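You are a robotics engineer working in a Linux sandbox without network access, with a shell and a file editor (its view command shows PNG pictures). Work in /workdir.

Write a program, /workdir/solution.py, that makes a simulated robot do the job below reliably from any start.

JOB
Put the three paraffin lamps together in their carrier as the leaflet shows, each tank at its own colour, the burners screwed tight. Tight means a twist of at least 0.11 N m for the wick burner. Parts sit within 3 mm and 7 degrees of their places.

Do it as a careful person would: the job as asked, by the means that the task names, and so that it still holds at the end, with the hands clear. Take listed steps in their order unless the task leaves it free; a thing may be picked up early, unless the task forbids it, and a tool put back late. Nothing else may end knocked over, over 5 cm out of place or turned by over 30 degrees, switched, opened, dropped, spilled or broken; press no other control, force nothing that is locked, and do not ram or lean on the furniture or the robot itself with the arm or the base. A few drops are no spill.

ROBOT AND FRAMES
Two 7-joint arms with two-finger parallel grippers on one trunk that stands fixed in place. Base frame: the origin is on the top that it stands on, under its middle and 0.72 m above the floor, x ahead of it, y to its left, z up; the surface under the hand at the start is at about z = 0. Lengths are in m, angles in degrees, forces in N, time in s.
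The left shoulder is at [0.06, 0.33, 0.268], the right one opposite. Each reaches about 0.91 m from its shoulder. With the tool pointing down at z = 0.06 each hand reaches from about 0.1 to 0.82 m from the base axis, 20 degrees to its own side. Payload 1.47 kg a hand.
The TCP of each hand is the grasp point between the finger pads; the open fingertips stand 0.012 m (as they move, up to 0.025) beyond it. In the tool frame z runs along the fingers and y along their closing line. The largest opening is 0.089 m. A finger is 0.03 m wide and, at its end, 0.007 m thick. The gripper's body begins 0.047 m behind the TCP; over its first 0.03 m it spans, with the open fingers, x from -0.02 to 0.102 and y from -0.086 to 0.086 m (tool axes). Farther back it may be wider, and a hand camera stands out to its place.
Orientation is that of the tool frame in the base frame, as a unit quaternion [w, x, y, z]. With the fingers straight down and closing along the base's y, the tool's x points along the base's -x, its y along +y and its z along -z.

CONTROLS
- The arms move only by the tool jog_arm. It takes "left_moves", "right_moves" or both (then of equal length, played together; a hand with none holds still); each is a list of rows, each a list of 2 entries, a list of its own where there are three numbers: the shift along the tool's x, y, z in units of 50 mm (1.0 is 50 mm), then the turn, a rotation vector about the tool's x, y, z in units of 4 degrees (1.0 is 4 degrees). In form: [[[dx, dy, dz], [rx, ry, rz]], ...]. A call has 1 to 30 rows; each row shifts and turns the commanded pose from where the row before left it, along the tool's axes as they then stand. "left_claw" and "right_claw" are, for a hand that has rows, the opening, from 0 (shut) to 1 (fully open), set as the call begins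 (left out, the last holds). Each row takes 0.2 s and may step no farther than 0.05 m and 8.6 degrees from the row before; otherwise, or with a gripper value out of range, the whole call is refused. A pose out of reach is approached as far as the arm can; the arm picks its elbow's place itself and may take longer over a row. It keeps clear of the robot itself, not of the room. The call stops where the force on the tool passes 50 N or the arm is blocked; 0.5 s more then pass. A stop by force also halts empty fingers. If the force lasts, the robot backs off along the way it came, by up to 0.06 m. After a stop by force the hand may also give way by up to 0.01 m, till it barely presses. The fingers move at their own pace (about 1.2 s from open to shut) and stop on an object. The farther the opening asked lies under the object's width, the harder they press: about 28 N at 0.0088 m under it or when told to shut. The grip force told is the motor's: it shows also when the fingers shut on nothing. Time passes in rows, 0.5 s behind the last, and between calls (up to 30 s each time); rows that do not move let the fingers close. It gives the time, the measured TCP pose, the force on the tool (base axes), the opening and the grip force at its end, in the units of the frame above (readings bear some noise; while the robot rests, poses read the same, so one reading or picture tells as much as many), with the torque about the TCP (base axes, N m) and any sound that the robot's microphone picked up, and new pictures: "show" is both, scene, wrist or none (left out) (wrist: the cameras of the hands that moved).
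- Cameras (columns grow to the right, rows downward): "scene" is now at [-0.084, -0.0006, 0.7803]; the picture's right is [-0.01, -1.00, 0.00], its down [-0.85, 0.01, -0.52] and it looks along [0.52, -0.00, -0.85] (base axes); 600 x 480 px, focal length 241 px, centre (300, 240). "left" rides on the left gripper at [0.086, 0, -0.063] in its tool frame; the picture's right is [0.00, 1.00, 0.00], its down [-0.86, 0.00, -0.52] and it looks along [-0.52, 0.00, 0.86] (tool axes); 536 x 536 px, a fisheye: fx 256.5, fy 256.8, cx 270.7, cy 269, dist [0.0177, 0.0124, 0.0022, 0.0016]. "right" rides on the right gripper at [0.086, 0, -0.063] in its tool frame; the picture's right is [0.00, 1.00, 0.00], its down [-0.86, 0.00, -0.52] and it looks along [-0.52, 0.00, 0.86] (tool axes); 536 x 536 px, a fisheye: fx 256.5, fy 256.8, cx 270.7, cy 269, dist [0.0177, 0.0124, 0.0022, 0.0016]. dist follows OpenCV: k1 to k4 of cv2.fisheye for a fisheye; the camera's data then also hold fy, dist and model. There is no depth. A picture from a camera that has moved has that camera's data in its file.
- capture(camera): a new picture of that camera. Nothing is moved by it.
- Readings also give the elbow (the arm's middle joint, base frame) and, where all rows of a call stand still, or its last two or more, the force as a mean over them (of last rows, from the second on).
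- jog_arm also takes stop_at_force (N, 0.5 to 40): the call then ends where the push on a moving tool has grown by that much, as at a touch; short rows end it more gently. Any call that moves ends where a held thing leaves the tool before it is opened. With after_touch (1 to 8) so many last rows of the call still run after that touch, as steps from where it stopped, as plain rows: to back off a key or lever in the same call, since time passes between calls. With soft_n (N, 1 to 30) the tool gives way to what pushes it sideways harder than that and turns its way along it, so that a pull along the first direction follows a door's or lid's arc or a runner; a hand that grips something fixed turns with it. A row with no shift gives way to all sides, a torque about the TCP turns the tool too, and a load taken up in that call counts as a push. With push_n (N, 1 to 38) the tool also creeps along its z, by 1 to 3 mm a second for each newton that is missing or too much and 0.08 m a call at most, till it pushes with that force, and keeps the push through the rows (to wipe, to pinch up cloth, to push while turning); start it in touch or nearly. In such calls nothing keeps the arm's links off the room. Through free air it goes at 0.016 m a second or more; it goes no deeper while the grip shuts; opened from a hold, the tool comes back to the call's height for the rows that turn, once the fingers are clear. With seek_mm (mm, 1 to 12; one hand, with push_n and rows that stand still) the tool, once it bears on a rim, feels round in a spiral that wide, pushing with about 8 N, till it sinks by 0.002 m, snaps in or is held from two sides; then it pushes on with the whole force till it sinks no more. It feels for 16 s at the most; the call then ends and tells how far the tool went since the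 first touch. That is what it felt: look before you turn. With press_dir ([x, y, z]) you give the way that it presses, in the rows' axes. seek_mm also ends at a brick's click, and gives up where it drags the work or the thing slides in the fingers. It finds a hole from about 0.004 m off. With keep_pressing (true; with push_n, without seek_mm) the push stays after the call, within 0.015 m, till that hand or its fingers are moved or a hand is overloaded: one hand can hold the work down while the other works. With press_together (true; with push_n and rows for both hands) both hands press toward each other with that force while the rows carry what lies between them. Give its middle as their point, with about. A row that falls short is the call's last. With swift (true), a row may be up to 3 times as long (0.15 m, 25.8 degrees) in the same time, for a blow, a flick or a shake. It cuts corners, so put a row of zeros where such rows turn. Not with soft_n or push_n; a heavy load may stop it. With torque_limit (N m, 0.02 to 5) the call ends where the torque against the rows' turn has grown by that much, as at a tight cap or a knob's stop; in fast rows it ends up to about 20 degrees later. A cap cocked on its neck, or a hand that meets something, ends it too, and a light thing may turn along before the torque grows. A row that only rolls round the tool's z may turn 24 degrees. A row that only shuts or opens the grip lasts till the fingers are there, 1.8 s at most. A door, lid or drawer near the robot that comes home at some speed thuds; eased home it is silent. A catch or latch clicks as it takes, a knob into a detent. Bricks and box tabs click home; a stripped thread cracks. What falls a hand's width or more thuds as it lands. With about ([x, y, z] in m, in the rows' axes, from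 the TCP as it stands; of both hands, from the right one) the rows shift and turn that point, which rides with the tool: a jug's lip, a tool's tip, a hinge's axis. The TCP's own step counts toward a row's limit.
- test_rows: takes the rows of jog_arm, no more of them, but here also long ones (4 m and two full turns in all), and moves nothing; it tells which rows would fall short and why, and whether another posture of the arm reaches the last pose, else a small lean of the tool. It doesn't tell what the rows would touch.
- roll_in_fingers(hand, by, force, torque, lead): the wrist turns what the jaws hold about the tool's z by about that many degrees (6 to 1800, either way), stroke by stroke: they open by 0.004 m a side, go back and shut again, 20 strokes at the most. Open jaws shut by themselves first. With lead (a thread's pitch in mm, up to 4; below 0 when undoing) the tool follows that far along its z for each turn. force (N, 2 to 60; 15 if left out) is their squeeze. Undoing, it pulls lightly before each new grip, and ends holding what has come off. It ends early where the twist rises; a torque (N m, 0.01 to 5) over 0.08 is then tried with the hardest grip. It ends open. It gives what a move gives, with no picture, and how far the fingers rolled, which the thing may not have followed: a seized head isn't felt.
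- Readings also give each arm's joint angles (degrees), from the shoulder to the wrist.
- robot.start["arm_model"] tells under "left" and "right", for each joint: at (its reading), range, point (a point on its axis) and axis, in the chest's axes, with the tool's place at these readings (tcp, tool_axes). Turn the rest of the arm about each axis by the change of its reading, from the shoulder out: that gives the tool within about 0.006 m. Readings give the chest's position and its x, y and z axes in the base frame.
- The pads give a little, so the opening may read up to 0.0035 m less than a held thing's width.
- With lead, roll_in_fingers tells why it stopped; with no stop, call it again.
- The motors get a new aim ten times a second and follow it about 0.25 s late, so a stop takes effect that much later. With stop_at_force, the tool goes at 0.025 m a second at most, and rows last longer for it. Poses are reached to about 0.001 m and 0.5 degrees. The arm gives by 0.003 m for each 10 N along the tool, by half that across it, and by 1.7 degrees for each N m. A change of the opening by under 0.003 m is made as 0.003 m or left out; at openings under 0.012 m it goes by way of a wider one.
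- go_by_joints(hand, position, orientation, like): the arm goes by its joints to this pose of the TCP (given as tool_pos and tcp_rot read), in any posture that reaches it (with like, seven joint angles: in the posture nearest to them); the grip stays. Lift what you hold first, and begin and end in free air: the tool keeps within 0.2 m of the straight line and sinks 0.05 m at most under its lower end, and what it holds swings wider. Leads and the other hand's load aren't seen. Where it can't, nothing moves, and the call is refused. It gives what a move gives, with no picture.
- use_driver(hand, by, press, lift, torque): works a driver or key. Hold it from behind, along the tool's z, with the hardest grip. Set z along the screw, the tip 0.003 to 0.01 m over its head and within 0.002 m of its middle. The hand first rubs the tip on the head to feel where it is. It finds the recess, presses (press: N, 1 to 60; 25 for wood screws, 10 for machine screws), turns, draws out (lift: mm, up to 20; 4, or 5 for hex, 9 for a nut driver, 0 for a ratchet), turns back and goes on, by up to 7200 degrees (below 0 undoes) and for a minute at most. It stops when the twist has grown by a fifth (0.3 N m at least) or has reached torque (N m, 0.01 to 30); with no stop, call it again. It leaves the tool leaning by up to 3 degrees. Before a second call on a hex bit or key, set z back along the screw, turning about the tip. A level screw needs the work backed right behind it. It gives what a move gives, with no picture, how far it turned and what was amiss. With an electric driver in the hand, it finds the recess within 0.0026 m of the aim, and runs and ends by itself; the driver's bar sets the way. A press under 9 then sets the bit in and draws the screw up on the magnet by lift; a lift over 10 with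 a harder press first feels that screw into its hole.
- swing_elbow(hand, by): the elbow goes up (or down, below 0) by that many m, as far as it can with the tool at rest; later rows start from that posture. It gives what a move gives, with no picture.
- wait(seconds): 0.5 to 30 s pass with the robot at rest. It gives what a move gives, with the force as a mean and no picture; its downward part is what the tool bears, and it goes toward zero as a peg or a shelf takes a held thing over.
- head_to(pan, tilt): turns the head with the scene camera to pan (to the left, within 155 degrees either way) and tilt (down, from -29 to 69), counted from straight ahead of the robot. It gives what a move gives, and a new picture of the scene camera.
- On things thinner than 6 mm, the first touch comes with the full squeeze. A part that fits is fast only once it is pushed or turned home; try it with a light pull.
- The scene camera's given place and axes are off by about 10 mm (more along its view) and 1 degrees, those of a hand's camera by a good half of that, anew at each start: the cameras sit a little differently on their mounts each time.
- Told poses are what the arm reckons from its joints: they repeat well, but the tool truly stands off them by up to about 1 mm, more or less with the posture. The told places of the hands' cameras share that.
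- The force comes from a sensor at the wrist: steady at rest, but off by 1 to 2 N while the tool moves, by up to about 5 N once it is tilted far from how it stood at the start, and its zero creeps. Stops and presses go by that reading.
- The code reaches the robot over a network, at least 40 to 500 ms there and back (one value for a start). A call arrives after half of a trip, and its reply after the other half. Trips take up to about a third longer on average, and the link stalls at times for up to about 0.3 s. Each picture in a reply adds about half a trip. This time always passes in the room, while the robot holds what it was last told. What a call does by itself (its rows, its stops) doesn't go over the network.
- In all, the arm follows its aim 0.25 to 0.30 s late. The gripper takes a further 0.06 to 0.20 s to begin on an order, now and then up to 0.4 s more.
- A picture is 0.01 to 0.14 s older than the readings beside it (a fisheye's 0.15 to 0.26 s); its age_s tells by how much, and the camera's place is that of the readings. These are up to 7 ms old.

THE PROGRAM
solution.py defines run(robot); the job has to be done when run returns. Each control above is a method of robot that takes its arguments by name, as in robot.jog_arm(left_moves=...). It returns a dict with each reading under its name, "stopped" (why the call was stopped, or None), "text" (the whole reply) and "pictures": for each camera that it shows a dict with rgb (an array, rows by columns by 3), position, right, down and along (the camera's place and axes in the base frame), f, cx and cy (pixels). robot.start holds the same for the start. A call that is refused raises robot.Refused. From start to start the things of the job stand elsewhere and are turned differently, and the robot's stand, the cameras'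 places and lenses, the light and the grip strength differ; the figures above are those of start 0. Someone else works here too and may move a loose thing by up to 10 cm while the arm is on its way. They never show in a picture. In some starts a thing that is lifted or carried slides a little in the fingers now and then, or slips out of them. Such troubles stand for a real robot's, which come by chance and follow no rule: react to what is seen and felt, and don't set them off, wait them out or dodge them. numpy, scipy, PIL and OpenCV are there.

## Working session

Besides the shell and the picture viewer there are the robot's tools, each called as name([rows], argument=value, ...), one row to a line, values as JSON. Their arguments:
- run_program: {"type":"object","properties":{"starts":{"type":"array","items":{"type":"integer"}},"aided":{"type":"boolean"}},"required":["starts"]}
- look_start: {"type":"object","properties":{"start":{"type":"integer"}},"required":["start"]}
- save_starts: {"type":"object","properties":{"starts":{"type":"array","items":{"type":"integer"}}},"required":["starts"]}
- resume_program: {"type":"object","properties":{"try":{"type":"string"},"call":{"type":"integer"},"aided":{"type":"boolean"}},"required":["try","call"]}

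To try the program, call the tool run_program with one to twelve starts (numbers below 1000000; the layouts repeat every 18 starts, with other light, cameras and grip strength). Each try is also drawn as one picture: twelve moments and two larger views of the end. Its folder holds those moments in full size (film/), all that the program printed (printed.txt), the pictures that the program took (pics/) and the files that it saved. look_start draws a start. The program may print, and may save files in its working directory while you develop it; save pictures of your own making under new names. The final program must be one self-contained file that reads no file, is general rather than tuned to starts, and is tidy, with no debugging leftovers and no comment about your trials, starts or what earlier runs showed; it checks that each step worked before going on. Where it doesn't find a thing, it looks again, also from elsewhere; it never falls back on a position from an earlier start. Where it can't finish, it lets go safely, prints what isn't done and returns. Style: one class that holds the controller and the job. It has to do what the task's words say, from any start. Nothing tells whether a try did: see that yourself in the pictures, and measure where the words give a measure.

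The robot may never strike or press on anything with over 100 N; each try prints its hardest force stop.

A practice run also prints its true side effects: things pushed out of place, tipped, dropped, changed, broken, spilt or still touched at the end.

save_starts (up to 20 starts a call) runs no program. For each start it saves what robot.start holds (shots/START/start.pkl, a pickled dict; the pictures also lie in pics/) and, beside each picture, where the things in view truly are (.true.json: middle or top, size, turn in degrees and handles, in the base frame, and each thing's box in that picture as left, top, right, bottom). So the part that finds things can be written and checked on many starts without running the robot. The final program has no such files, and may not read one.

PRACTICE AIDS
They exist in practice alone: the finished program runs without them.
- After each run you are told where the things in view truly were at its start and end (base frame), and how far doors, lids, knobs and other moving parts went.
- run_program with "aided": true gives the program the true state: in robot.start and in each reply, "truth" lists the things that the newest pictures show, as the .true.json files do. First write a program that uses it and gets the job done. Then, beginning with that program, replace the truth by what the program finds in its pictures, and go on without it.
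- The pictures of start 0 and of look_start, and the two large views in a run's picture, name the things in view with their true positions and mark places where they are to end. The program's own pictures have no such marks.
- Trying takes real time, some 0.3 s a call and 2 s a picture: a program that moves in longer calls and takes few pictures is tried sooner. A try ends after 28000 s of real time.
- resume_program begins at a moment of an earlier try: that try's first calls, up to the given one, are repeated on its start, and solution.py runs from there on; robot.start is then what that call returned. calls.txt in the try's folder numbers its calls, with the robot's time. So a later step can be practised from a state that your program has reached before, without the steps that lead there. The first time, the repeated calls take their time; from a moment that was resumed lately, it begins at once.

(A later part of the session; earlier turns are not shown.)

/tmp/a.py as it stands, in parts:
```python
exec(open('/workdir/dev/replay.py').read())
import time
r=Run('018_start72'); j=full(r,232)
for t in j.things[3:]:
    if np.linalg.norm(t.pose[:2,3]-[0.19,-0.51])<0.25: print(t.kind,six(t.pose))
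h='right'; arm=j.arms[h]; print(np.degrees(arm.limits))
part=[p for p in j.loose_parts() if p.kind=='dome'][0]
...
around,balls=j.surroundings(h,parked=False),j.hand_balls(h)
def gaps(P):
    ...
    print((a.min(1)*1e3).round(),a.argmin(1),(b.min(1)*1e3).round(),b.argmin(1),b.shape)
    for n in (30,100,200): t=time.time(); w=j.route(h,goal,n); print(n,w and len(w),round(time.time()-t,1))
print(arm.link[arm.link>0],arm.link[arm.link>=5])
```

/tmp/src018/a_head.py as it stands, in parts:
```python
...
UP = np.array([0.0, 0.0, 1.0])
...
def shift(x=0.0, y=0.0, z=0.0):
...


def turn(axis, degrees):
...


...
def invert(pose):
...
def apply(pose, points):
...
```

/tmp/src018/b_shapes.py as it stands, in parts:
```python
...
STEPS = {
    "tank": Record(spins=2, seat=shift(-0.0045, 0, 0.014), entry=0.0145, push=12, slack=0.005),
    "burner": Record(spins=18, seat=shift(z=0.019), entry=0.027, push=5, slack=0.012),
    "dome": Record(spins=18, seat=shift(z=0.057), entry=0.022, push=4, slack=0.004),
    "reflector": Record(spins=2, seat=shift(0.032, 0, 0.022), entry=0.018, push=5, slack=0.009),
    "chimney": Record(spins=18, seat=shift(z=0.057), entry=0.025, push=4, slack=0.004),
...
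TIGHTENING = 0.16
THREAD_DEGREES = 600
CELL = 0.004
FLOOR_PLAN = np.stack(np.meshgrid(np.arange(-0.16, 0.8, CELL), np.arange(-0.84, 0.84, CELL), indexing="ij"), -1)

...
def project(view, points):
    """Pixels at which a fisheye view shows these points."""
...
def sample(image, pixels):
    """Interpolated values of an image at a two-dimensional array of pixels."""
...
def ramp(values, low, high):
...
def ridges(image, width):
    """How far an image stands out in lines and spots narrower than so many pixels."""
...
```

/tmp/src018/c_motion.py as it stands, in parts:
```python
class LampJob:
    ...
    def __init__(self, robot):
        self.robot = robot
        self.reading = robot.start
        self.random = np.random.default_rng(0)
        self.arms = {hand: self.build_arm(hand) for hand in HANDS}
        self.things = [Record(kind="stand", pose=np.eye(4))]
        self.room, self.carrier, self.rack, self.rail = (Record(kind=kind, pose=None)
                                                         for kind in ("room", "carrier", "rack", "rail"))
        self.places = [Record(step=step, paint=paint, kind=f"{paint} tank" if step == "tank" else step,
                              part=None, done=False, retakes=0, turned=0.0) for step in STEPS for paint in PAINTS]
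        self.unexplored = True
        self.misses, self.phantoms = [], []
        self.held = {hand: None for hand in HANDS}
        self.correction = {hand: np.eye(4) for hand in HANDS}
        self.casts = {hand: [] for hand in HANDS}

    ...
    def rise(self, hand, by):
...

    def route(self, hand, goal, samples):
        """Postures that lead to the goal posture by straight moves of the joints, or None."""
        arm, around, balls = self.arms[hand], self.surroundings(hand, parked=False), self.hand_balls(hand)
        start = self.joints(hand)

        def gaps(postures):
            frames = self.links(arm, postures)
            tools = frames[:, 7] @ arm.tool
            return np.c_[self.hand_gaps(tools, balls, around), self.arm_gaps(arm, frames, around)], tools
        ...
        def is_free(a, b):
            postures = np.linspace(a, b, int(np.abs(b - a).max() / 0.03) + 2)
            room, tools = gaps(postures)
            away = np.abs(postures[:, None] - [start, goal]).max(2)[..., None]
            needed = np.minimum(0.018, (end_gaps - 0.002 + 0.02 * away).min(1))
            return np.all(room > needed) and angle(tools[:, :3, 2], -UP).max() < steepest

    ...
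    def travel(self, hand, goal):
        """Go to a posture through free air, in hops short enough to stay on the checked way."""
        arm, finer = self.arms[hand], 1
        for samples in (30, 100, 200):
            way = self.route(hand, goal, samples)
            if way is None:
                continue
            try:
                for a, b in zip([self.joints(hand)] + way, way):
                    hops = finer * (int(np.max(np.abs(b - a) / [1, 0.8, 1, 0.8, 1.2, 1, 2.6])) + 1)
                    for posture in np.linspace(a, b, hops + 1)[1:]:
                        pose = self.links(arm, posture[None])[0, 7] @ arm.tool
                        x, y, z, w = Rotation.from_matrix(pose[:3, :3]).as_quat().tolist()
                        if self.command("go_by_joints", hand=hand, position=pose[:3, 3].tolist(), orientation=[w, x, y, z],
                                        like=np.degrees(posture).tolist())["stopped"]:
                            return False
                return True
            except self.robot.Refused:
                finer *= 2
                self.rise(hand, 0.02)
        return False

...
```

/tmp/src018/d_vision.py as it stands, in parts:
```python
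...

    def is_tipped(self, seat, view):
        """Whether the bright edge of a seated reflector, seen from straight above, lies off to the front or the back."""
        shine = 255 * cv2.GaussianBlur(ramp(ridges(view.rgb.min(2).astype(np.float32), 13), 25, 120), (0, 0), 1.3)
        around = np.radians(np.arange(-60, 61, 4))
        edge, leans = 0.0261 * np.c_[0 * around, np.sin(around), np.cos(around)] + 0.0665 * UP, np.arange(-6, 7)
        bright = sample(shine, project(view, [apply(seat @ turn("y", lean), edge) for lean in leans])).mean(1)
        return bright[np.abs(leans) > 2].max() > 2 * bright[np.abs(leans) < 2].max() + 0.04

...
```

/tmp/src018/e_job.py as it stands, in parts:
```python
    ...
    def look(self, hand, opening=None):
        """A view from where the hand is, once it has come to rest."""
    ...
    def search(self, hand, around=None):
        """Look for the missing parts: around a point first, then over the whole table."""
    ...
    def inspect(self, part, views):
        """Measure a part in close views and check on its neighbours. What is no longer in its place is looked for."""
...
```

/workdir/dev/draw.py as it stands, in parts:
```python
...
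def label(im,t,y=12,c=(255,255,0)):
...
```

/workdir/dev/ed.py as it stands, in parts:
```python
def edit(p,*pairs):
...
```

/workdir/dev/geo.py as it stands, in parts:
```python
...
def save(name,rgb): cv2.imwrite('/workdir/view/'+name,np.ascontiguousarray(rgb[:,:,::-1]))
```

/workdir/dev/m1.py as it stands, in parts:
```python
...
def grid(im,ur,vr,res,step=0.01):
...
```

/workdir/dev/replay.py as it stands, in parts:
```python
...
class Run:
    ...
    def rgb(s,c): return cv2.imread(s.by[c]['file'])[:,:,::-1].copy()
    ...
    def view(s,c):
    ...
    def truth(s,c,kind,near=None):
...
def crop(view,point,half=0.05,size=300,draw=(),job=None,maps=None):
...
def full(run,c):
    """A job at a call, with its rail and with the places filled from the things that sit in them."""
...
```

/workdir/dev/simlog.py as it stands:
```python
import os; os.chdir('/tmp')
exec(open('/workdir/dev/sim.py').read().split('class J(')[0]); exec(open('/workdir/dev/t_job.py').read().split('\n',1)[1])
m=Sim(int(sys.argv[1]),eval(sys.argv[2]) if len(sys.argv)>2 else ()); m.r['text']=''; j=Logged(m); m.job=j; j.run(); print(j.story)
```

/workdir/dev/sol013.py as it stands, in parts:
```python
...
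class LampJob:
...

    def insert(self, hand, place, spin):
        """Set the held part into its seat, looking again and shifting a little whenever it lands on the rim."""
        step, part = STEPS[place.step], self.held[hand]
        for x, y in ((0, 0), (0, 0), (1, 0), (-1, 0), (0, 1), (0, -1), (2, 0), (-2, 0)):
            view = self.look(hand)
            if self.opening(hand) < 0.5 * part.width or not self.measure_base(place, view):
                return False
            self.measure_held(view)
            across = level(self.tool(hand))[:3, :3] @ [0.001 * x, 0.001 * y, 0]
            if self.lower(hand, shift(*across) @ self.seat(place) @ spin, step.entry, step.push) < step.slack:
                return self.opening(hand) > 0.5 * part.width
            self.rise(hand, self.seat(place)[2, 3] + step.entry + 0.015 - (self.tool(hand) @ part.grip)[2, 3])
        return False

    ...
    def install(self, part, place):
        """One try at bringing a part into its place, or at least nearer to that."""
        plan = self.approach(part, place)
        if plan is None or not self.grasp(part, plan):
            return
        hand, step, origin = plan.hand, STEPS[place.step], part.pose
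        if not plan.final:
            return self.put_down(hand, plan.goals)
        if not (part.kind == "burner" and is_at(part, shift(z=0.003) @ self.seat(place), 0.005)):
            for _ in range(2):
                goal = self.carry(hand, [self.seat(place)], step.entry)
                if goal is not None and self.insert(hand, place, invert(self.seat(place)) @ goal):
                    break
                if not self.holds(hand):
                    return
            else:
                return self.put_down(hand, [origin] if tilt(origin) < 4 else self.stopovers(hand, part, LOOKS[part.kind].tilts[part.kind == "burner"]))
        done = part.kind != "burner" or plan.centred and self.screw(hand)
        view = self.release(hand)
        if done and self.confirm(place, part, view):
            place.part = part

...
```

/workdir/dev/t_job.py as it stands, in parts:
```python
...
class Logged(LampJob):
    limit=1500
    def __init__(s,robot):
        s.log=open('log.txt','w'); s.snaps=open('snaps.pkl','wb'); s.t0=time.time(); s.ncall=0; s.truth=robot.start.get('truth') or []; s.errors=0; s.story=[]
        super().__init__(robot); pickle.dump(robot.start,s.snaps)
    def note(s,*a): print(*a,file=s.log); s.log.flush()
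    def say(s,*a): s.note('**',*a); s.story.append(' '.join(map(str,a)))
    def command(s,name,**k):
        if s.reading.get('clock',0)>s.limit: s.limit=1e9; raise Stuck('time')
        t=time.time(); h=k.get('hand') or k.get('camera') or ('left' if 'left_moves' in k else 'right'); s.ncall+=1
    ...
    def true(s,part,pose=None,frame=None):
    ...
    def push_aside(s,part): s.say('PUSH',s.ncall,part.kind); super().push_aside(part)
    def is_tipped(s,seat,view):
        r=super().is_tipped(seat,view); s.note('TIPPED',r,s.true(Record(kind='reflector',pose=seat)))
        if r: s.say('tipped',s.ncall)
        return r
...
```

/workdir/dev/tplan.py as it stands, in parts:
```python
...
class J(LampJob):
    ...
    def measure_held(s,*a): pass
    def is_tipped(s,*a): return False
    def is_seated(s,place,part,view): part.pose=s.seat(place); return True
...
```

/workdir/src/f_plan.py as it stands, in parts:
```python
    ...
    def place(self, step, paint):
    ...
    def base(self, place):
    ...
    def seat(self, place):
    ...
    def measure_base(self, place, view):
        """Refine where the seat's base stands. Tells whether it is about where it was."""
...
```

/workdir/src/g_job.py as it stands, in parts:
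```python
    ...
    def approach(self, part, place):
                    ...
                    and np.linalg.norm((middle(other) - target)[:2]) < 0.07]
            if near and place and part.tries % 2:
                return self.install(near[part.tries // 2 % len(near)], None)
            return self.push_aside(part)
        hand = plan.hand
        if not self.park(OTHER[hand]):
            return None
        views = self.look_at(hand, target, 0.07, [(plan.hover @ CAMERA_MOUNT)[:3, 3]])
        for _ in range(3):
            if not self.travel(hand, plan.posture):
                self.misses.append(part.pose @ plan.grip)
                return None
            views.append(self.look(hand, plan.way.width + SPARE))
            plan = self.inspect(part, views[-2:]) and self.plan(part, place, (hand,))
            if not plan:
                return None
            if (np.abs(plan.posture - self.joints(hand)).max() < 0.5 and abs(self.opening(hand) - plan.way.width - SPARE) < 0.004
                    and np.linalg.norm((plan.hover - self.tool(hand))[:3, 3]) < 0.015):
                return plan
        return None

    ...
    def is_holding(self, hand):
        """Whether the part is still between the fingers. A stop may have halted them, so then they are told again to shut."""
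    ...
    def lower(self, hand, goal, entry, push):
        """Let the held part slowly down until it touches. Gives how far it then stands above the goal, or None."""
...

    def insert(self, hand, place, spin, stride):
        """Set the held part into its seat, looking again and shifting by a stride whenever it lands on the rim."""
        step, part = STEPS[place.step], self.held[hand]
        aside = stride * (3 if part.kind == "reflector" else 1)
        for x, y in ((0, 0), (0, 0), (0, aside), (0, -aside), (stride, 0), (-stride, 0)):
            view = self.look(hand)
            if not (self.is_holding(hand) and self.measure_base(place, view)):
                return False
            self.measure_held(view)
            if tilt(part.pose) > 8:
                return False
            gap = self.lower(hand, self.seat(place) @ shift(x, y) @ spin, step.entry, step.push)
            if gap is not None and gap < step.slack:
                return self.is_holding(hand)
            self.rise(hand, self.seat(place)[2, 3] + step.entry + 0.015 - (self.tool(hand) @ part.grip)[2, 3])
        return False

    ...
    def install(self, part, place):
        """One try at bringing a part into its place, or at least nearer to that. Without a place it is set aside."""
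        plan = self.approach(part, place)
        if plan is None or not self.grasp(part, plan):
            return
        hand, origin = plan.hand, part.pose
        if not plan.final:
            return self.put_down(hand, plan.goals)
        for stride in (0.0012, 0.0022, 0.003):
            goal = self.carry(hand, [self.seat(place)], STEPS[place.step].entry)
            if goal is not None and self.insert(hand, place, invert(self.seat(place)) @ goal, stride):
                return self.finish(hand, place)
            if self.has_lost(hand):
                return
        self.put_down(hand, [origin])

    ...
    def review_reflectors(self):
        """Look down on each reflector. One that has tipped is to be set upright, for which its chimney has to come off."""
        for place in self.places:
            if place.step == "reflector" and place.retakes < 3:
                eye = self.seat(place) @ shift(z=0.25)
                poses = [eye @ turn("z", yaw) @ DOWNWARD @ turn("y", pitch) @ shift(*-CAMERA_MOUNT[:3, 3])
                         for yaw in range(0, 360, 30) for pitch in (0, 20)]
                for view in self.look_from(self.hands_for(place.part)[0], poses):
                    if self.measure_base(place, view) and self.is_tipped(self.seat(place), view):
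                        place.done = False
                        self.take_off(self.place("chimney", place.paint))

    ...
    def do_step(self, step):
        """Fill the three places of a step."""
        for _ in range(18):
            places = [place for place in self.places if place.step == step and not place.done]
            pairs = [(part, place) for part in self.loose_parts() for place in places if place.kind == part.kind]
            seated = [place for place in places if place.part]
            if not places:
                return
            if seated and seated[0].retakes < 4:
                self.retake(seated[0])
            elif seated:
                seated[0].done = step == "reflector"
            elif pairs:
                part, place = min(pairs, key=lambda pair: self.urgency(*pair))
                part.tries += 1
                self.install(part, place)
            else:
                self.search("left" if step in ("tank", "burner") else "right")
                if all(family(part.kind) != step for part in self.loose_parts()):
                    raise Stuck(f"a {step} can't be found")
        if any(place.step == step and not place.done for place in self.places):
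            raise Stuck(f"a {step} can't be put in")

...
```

```bash
cd /workdir; cat > /tmp/e.py <<'E'
exec(open('dev/ed.py').read())
edit('src/c_motion.py',
("def route(self, hand, goal, samples):","def route(self, hand, goal, samples, margin):"),
("needed = np.minimum(0.018, (end_gaps","needed = np.minimum(margin, (end_gaps"),
("""        for samples in (30, 100, 200):
            way = self.route(hand, goal, samples)
""","""        for samples, margin in ((30, 0.018), (100, 0.018), (100, 0.012), (200, 0.008)):
            way = self.route(hand, goal, samples, margin)
"""))
edit('src/g_job.py',
("plan = self.inspect(part, views[-2:]) and","plan = self.inspect(part, views) and"),
(("    def insert(self, hand, place, spin, stride):","            view = self.look(hand)\n            if not (self.is_holding"),
'''    def insert(self, hand, place, spin):
        """Set the held part into its seat. Whenever it lands on the rim, look again and aim a step farther along a spiral."""
        step, part = STEPS[place.step], self.held[hand]
        for _ in range(6):
'''),
("""            gap = self.lower(hand, self.seat(place) @ shift(x, y) @ spin, step.entry, step.push)
""","""            x, y = 0.0007 * math.sqrt(place.bumps % 18) * turn("z", 137.5 * place.bumps)[:2, 0]
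            aim = self.seat(place) @ shift(x, y * (3 if part.kind == "reflector" else 1)) @ spin
            gap = self.lower(hand, aim, step.entry, step.push)
"""),
("""                return self.is_holding(hand)
            self.rise(hand, self.seat""","""                place.bumps = 0
                return self.is_holding(hand)
            place.bumps += 1
            self.rise(hand, self.seat"""),
("""        for stride in (0.0012, 0.0022, 0.003):
""","""        for _ in range(3):
"""),
("invert(self.seat(place)) @ goal, stride):","invert(self.seat(place)) @ goal):"),
("""        for place in self.places:
            if place.step == "reflector" and place.retakes < 3:
""","""        for place in sorted(self.places, key=lambda place: place.retakes):
            if place.step == "reflector" and place.retakes < RETAKES:
"""),
("seated[0].retakes < 4:","seated[0].retakes < RETAKES:"))
edit('src/c_motion.py',("retakes=0, turned=0.0)","bumps=0, retakes=0, turned=0.0)"))
edit('src/b_shapes.py',("THREAD_DEGREES = 600\n","THREAD_DEGREES = 600\nRETAKES = 6\n"))
E
cat dev/ed.py; python /tmp/e.py; sed -n '/def insert/,/def screw/p' src/g_job.py
sed -i 's/for n in (30,100,200): t=time.time(); w=j.route(h,goal,n)/for n in ((30,.018),(100,.018),(100,.012),(200,.008)): t=time.time(); w=j.route(h,goal,*n)/' /tmp/a.py; export OMP_NUM_THREADS=1 OPENBLAS_NUM_THREADS=1; python /tmp/a.py | tail -17
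```

```text
def edit(p,*pairs):
    p='/workdir/'+p; s=open(p).read()
    for a,b in pairs:
        if isinstance(a,tuple): a=s[s.index(a[0]):s.index(a[1],s.index(a[0])+1)]
        assert s.count(a)==1,(p,a,s.count(a))
        s=s.replace(a,b)
    open(p,'w').write(s)
    def insert(self, hand, place, spin):
        """Set the held part into its seat. Whenever it lands on the rim, look again and aim a step farther along a spiral."""
        step, part = STEPS[place.step], self.held[hand]
        for _ in range(6):
            view = self.look(hand)
            if not (self.is_holding(hand) and self.measure_base(place, view)):
                return False
            self.measure_held(view)
            if tilt(part.pose) > 8:
                return False
            x, y = 0.0007 * math.sqrt(place.bumps % 18) * turn("z", 137.5 * place.bumps)[:2, 0]
            aim = self.seat(place) @ shift(x, y * (3 if part.kind == "reflector" else 1)) @ spin
            gap = self.lower(hand, aim, step.entry, step.push)
            if gap is not None and gap < step.slack:
                place.bumps = 0
                return self.is_holding(hand)
            place.bumps += 1
            self.rise(hand, self.seat(place)[2, 3] + step.entry + 0.015 - (self.tool(hand) @ part.grip)[2, 3])
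        return False

    def screw(self, hand, place):
[-77. -45.  29. 174.  26.  50. 147.] [-53. -41.   2. 174.   2.  46.  97.]
[ 15.  -7. -19.  -3.  10.  10.  15.] [75 80 80 80 36 38 37] [27. 26. 25. 24. 23. 22. 21.] [31 31 31 31 31 31 31] (7, 67)
(30, 0.018) None 0.5
(100, 0.018) None 1.4
(100, 0.012) 3 0.1
(200, 0.008) 3 0.6
[15. 15. 14. 13. 12. 12. 10.] [75 75 75 75 75 75 80] [27. 26. 25. 24. 23. 22. 21.] [31 31 31 31 31 31 31] (7, 67)
(30, 0.018) 2 0.0
(100, 0.018) None 0.8
(100, 0.012) 1 0.0
(200, 0.008) 1 0.0
[15. 13. 12. 12. 12. 14. 16.] [75 75 75 77 77 77 76] [27. 25. 25. 24. 23. 22. 21.] [31 31 31 31 31 31 31] (7, 67)
(30, 0.018) None 0.1
(100, 0.018) 2 0.1
(100, 0.012) 2 0.1
(200, 0.008) 1 0.0
[1 1 2 2 2 2 2 2 2 2 3 3 3 3 3 4 4 4 4 4 4 4 4 5 5 5 5 5 5 6 6 6 6 6] [5 5 5 5 5 5 6 6 6 6 6]
```

```bash
cd /workdir; cat > /tmp/e.py <<'E'
exec(open('dev/ed.py').read())
edit('src/g_job.py',
("""            x, y = 0.0007 * math.sqrt(place.bumps % 18) * turn("z", 137.5 * place.bumps)[:2, 0]
            aim = self.seat(place) @ shift(x, y * (3 if part.kind == "reflector" else 1)) @ spin
            gap = self.lower(hand, aim, step.entry, step.push)
""","""            aside = math.sqrt(place.bumps % 18) * turn("z", 137.5 * place.bumps)[:2, 0] * stride
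            gap = self.lower(hand, self.seat(place) @ shift(*aside) @ spin, step.entry, step.push)
"""),
("""        step, part = STEPS[place.step], self.held[hand]
        for _ in range(6):
""","""        step, part = STEPS[place.step], self.held[hand]
        stride = (0.0003, 0.002) if part.kind == "reflector" else 0.0007
        for _ in range(6):
"""))
E
python /tmp/e.py; grep -h "^\*\* swung" runs/018*/log.txt; grep -H "^HELD" runs/018*/log.txt | python3 -c "
import sys,re
for l in sys.stdin:
    m=re.search(r'true-est \[(.*?)\] tilt (\d+)/([\d.]+).*moved \[(.*?)\]',l)
    if not m: continue
    a=list(map(float,m[1].split())); b=list(map(float,m[4].split())); e=[x-y for x,y in zip(a,b)]
    if max(map(abs,a))>2.5 or max(map(abs,e))>2.2 or abs(int(m[2])-float(m[3]))>2.5: print(l.split('/')[1],l.split()[1:3],a,b,m[2],m[3],re.search(r'like \S+ swung \S+',l)[0])
"; grep -h "^\*\* rim" runs/018*/log.txt | awk '{print $4}' | sort | uniq -c
```

```text
** swung 165 burner 2
018_start103 ['chimney', 'prior:'] [2.9, -1.1, -0.8] [1.2, 0.1, -0.1] 1 0.2 like 0.54 swung 0.0
018_start72 ['dome', 'prior:'] [-0.3, 1.3, -0.6] [-0.2, -0.0, 0.3] 3 0.2 like 0.39 swung 0.0
018_start72 ['dome', 'prior:'] [0.3, 0.9, -0.7] [-0.4, 0.0, 0.3] 4 0.3 like 0.41 swung 0.0
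018_start72 ['reflector', 'prior:'] [-2.6, 1.2, -1.0] [0.0, 0.0, 0.0] 0 0.0 like 0.06 swung 0.0
018_start72 ['chimney', 'prior:'] [-3.1, -0.3, -0.6] [-1.0, -0.1, -1.5] 1 0.1 like 0.42 swung 0.0
018_start72 ['chimney', 'prior:'] [-3.4, 0.1, -0.7] [-0.9, -0.1, -1.3] 1 0.1 like 0.38 swung 0.0
018_start72 ['chimney', 'prior:'] [-2.7, -0.5, -0.6] [-1.2, -0.1, -1.6] 0 0.1 like 0.43 swung 0.0
018_start72 ['chimney', 'prior:'] [-4.4, -0.4, 0.2] [1.3, -0.0, 0.2] 4 0.5 like 0.39 swung 0.0
018_start73 ['dome', 'prior:'] [2.1, -0.7, -0.9] [-0.3, 0.0, -0.4] 0 0.2 like 0.37 swung 0.0
018_start75 ['green', 'tank'] [0.2, -0.4, 3.2] [0.8, 0.2, 2.5] 2 0.2 like 0.56 swung 0.1
018_start75 ['dome', 'prior:'] [0.7, -0.2, -2.9] [-0.7, 0.0, -1.5] 0 0.3 like 0.25 swung 0.0
018_start78 ['blue', 'tank'] [-0.5, 0.7, 3.0] [-0.1, -0.1, 3.0] 0 0.1 like 0.45 swung 0.0
018_start78 ['reflector', 'prior:'] [0.7, -0.6, 4.5] [0.0, 0.0, 0.0] 1 0.1 like 0.09 swung 0.0
018_start79 ['reflector', 'prior:'] [-1.8, -1.0, 7.4] [0.0, 0.0, 0.0] 2 0.1 like 0.18 swung 0.0
018_start79 ['reflector', 'prior:'] [-1.8, -0.7, 6.8] [0.0, 0.0, 0.0] 2 0.3 like 0.12 swung 0.0
018_start84 ['blue', 'tank'] [1.3, 0.6, 6.4] [1.5, 0.2, 5.4] 0 0.1 like 0.46 swung 0.0
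018_start84 ['reflector', 'prior:'] [0.4, -1.0, 6.3] [0.0, 0.0, 0.0] 0 0.3 like 0.10 swung 0.0
018_start89 ['burner', 'prior:'] [-0.1, 0.4, -1.1] [-1.7, 0.0, 1.5] 1 0.1 like 0.22 swung 0.0
     35 chimney
      4 dome
      4 reflector
```

```bash
cd /workdir; cat > /tmp/a.py <<'E'
exec(open('/workdir/dev/replay.py').read())
def prof(seat,view):
    shine = 255 * cv2.GaussianBlur(ramp(ridges(view.rgb.min(2).astype(np.float32), 13), 25, 120), (0, 0), 1.3)
    around = np.radians(np.arange(-60, 61, 4))
    edge, leans = 0.0261 * np.c_[0 * around, np.sin(around), np.cos(around)] + 0.0665 * UP, np.arange(-6, 7)
    b=sample(shine, project(view, [apply(seat @ turn("y", lean), edge) for lean in leans])).mean(1)
    return b[np.abs(leans)<2].max(), b[np.abs(leans)>2].max(), b[np.abs(leans)==2].max()
ims=[]
for d in sorted(glob.glob('/workdir/runs/01[68]_*')):
    r=Run(os.path.basename(d)); out=[]; ab=[]
    for a in r.snaps:
        if 'review_reflectors' in a['stack'] and 'install' not in a['stack']:
            j=full(r,a['call']); v=r.view(a['call'])
            P=[p for p in j.places if p.step=='reflector' and j.base(p)]
            p=min(P,key=lambda p:np.linalg.norm((j.seat(p)-v.pose)[:2,3])); j.measure_base(p,v); S=j.seat(p)
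            t=r.truth(a['call'],'reflector',apply(S,[0,0,0.046]))
            u,o,m=prof(S,v); out.append('%s%d:%.2f/%.2f'%('c' if j.place('chimney',p.paint).part else '',t['tilt'],u,o))
            ab.append('%.2f'%prof(S@shift(0.02),v)[0])
            if max(u,o,m)<0.12: ims.append(label(crop(v,apply(S,[0,0,0.08]),0.05,260),'%s %d'%(d[-8:],a['call'])))
    if out: print(d[-11:],' '.join(out),'| none',max(ab))
if ims: save('a.png',grid(ims[:12],4))
E
export OMP_NUM_THREADS=1 OPENBLAS_NUM_THREADS=1; python /tmp/a.py
```

```text
[ WARN:0@0.941] global loadsave.cpp:275 findDecoder imread_('/workdir/runs/016_start61/p0633.png'): can't open/read file: check file path/integrity
Traceback (most recent call last):
  File "/tmp/a.py", line 13, in <module>
    j=full(r,a['call']); v=r.view(a['call'])
                           ~~~~~~^^^^^^^^^^^
  File "<string>", line 35, in view
  File "<string>", line 21, in rgb
TypeError: 'NoneType' object is not subscriptable
```

```bash
cd /workdir; sed -i "s/runs\/01\[68\]_/runs\/018_/" /tmp/a.py; export OMP_NUM_THREADS=1 OPENBLAS_NUM_THREADS=1; python /tmp/a.py; df -h /workdir | tail -1
```

```text
18_start103 0:0.55/0.03 1:0.63/0.06 0:0.57/0.08 c0:0.59/0.03 c0:0.55/0.04 c0:0.44/0.13 | none 0.00
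018_start72 1:0.48/0.04 5:0.03/0.42 0:0.62/0.11 1:0.46/0.04 1:0.46/0.05 0:0.62/0.09 c1:0.52/0.05 c1:0.60/0.06 c0:0.62/0.09 | none 0.00
018_start73 0:0.55/0.03 0:0.54/0.04 1:0.49/0.07 c0:0.57/0.04 c0:0.54/0.04 c1:0.47/0.07 | none 0.00
018_start75 0:0.52/0.08 0:0.59/0.04 0:0.65/0.11 c0:0.58/0.05 c0:0.61/0.04 c0:0.58/0.06 | none 0.00
018_start78 0:0.65/0.05 0:0.59/0.06 0:0.50/0.09 c0:0.62/0.06 c0:0.60/0.05 c0:0.56/0.19 | none 0.00
018_start79 0:0.62/0.07 5:0.04/0.57 1:0.59/0.08 0:0.60/0.06 0:0.53/0.05 1:0.51/0.07 c0:0.55/0.03 c0:0.59/0.08 c1:0.41/0.26 | none 0.00
018_start82 0:0.56/0.03 2:0.37/0.22 0:0.47/0.06 c0:0.53/0.03 c2:0.20/0.38 c0:0.46/0.03 | none 0.00
018_start84 4:0.03/0.49 0:0.43/0.04 1:0.61/0.11 0:0.54/0.05 0:0.52/0.03 1:0.65/0.09 c0:0.64/0.04 c0:0.62/0.04 c1:0.60/0.05 | none 0.00
018_start87 5:0.08/0.47 0:0.55/0.04 1:0.46/0.08 5:0.05/0.53 0:0.55/0.05 1:0.46/0.11 5:0.06/0.53 0:0.54/0.05 1:0.54/0.10 0:0.57/0.06 1:0.53/0.10 c0:0.47/0.03 c0:0.47/0.08 | none 0.00
018_start89 0:0.61/0.05 0:0.56/0.03 2:0.14/0.28 c0:0.64/0.05 c0:0.56/0.04 c5:0.01/0.42 c0:0.62/0.04 c0:0.58/0.04 5:0.02/0.36 c0:0.51/0.05 c0:0.57/0.03 0:0.51/0.08 c0:0.60/0.04 c0:0.56/0.04 c0:0.50/0.03 | none 0.00
018_start99 0:0.58/0.11 0:0.59/0.10 1:0.53/0.08 c0:0.62/0.05 c0:0.55/0.12 c0:0.51/0.11 | none 0.00
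/dev/vda        252G  3.7G   78G   5% /
```

```bash
cd /workdir; cat > /tmp/e.py <<'E'
exec(open('dev/ed.py').read())
edit('src/d_vision.py',
("def is_tipped(self, seat, view):","def stands_upright(self, seat, view):"),
("seen from straight above, lies off to the front or the back.","seen from straight above, lies over its foot."),
("return bright[np.abs(leans) > 2].max() > 2 * bright[np.abs(leans) < 2].max() + 0.04","return bright[np.abs(leans) < 2].max() > max(0.1, 0.5 * bright[np.abs(leans) > 2].max())"))
edit('src/g_job.py',("and self.is_tipped(self.seat(place), view):","and not self.stands_upright(self.seat(place), view):"))
edit('dev/t_job.py',("limit=1500","limit=2200"),
("""    def is_tipped(s,seat,view):
        r=super().is_tipped(seat,view); s.note('TIPPED',r,s.true(Record(kind='reflector',pose=seat)))
        if r: s.say""","""    def stands_upright(s,seat,view):
        r=super().stands_upright(seat,view); s.note('TIPPED',not r,s.true(Record(kind='reflector',pose=seat)))
        if not r: s.say"""))
E
python /tmp/e.py; grep -n "is_tipped" dev/sim.py dev/simlog.py; sed -i 's/def is_tipped(s,\*a): return False/def stands_upright(s,*a): return True/' dev/tplan.py; awk 'length>132{print FILENAME": "FNR": "length}' src/*.py; sed -n 1,117p dev/sim.py | cut -c1-200 | grep -n "tipped"
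```

```text
(no output)
```

```bash
cd /workdir; export OMP_NUM_THREADS=1 OPENBLAS_NUM_THREADS=1; cat dev/simlog.py; (timeout 550 python dev/sim.py 21 "{4:'drop',11:'move'}" | tail -5 | cut -c1-400) & (timeout 550 python dev/sim.py 30 "{7:'slide',13:'drop'}" | tail -5| cut -c1-400); wait
```

```text
import os; os.chdir('/tmp')
exec(open('/workdir/dev/sim.py').read().split('class J(')[0]); exec(open('/workdir/dev/t_job.py').read().split('\n',1)[1])
m=Sim(int(sys.argv[1]),eval(sys.argv[2]) if len(sys.argv)>2 else ()); m.r['text']=''; j=Logged(m); m.job=j; j.run(); print(j.story)
  blue burner -- 4;  blue burner OK 3;  green burner OK 3;  red burner OK 3;  red dome OK 4;  green dome OK 4;   EVENT move dome
     now at [ 0.5493 -0.3922  0.    ] 0
 SEARCH {'dome': 1} -> {}
  blue dome -- 4;  blue dome OK 4;  red reflector OK 3;  green reflector OK 3;  blue reflector OK 3;  red chimney OK 4;  green chimney OK 4;  blue chimney -- 11;  blue chimney OK 4;The three lamps are put together.
seated 15 calls 431 pics 101 cpu 138
     now at [ 0.5522 -0.1926  0.0015] 90
 NOROUTE right [ 29. -14.   3. 142.   2.  51. -59.] [ 58.  -5.  -1. 135.  -0.  50. -33.] SEARCH {'reflector': 1} -> {}
  blue reflector -- 4; SEARCH {'reflector': 1} -> {}
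  blue reflector -- 4;  blue reflector OK 3;  red chimney OK 4;  green chimney OK 4;  blue chimney OK 4;The three lamps are put together.
seated 15 calls 399 pics 91 cpu 139
```

```bash
cd /workdir; cat src/[a-z]_*.py dev/t_job.py > solution.py; rm -rf /tmp/src020; cp -r src /tmp/src020; python -c "import ast;ast.parse(open('solution.py').read())"
```

```text
(no output)
```

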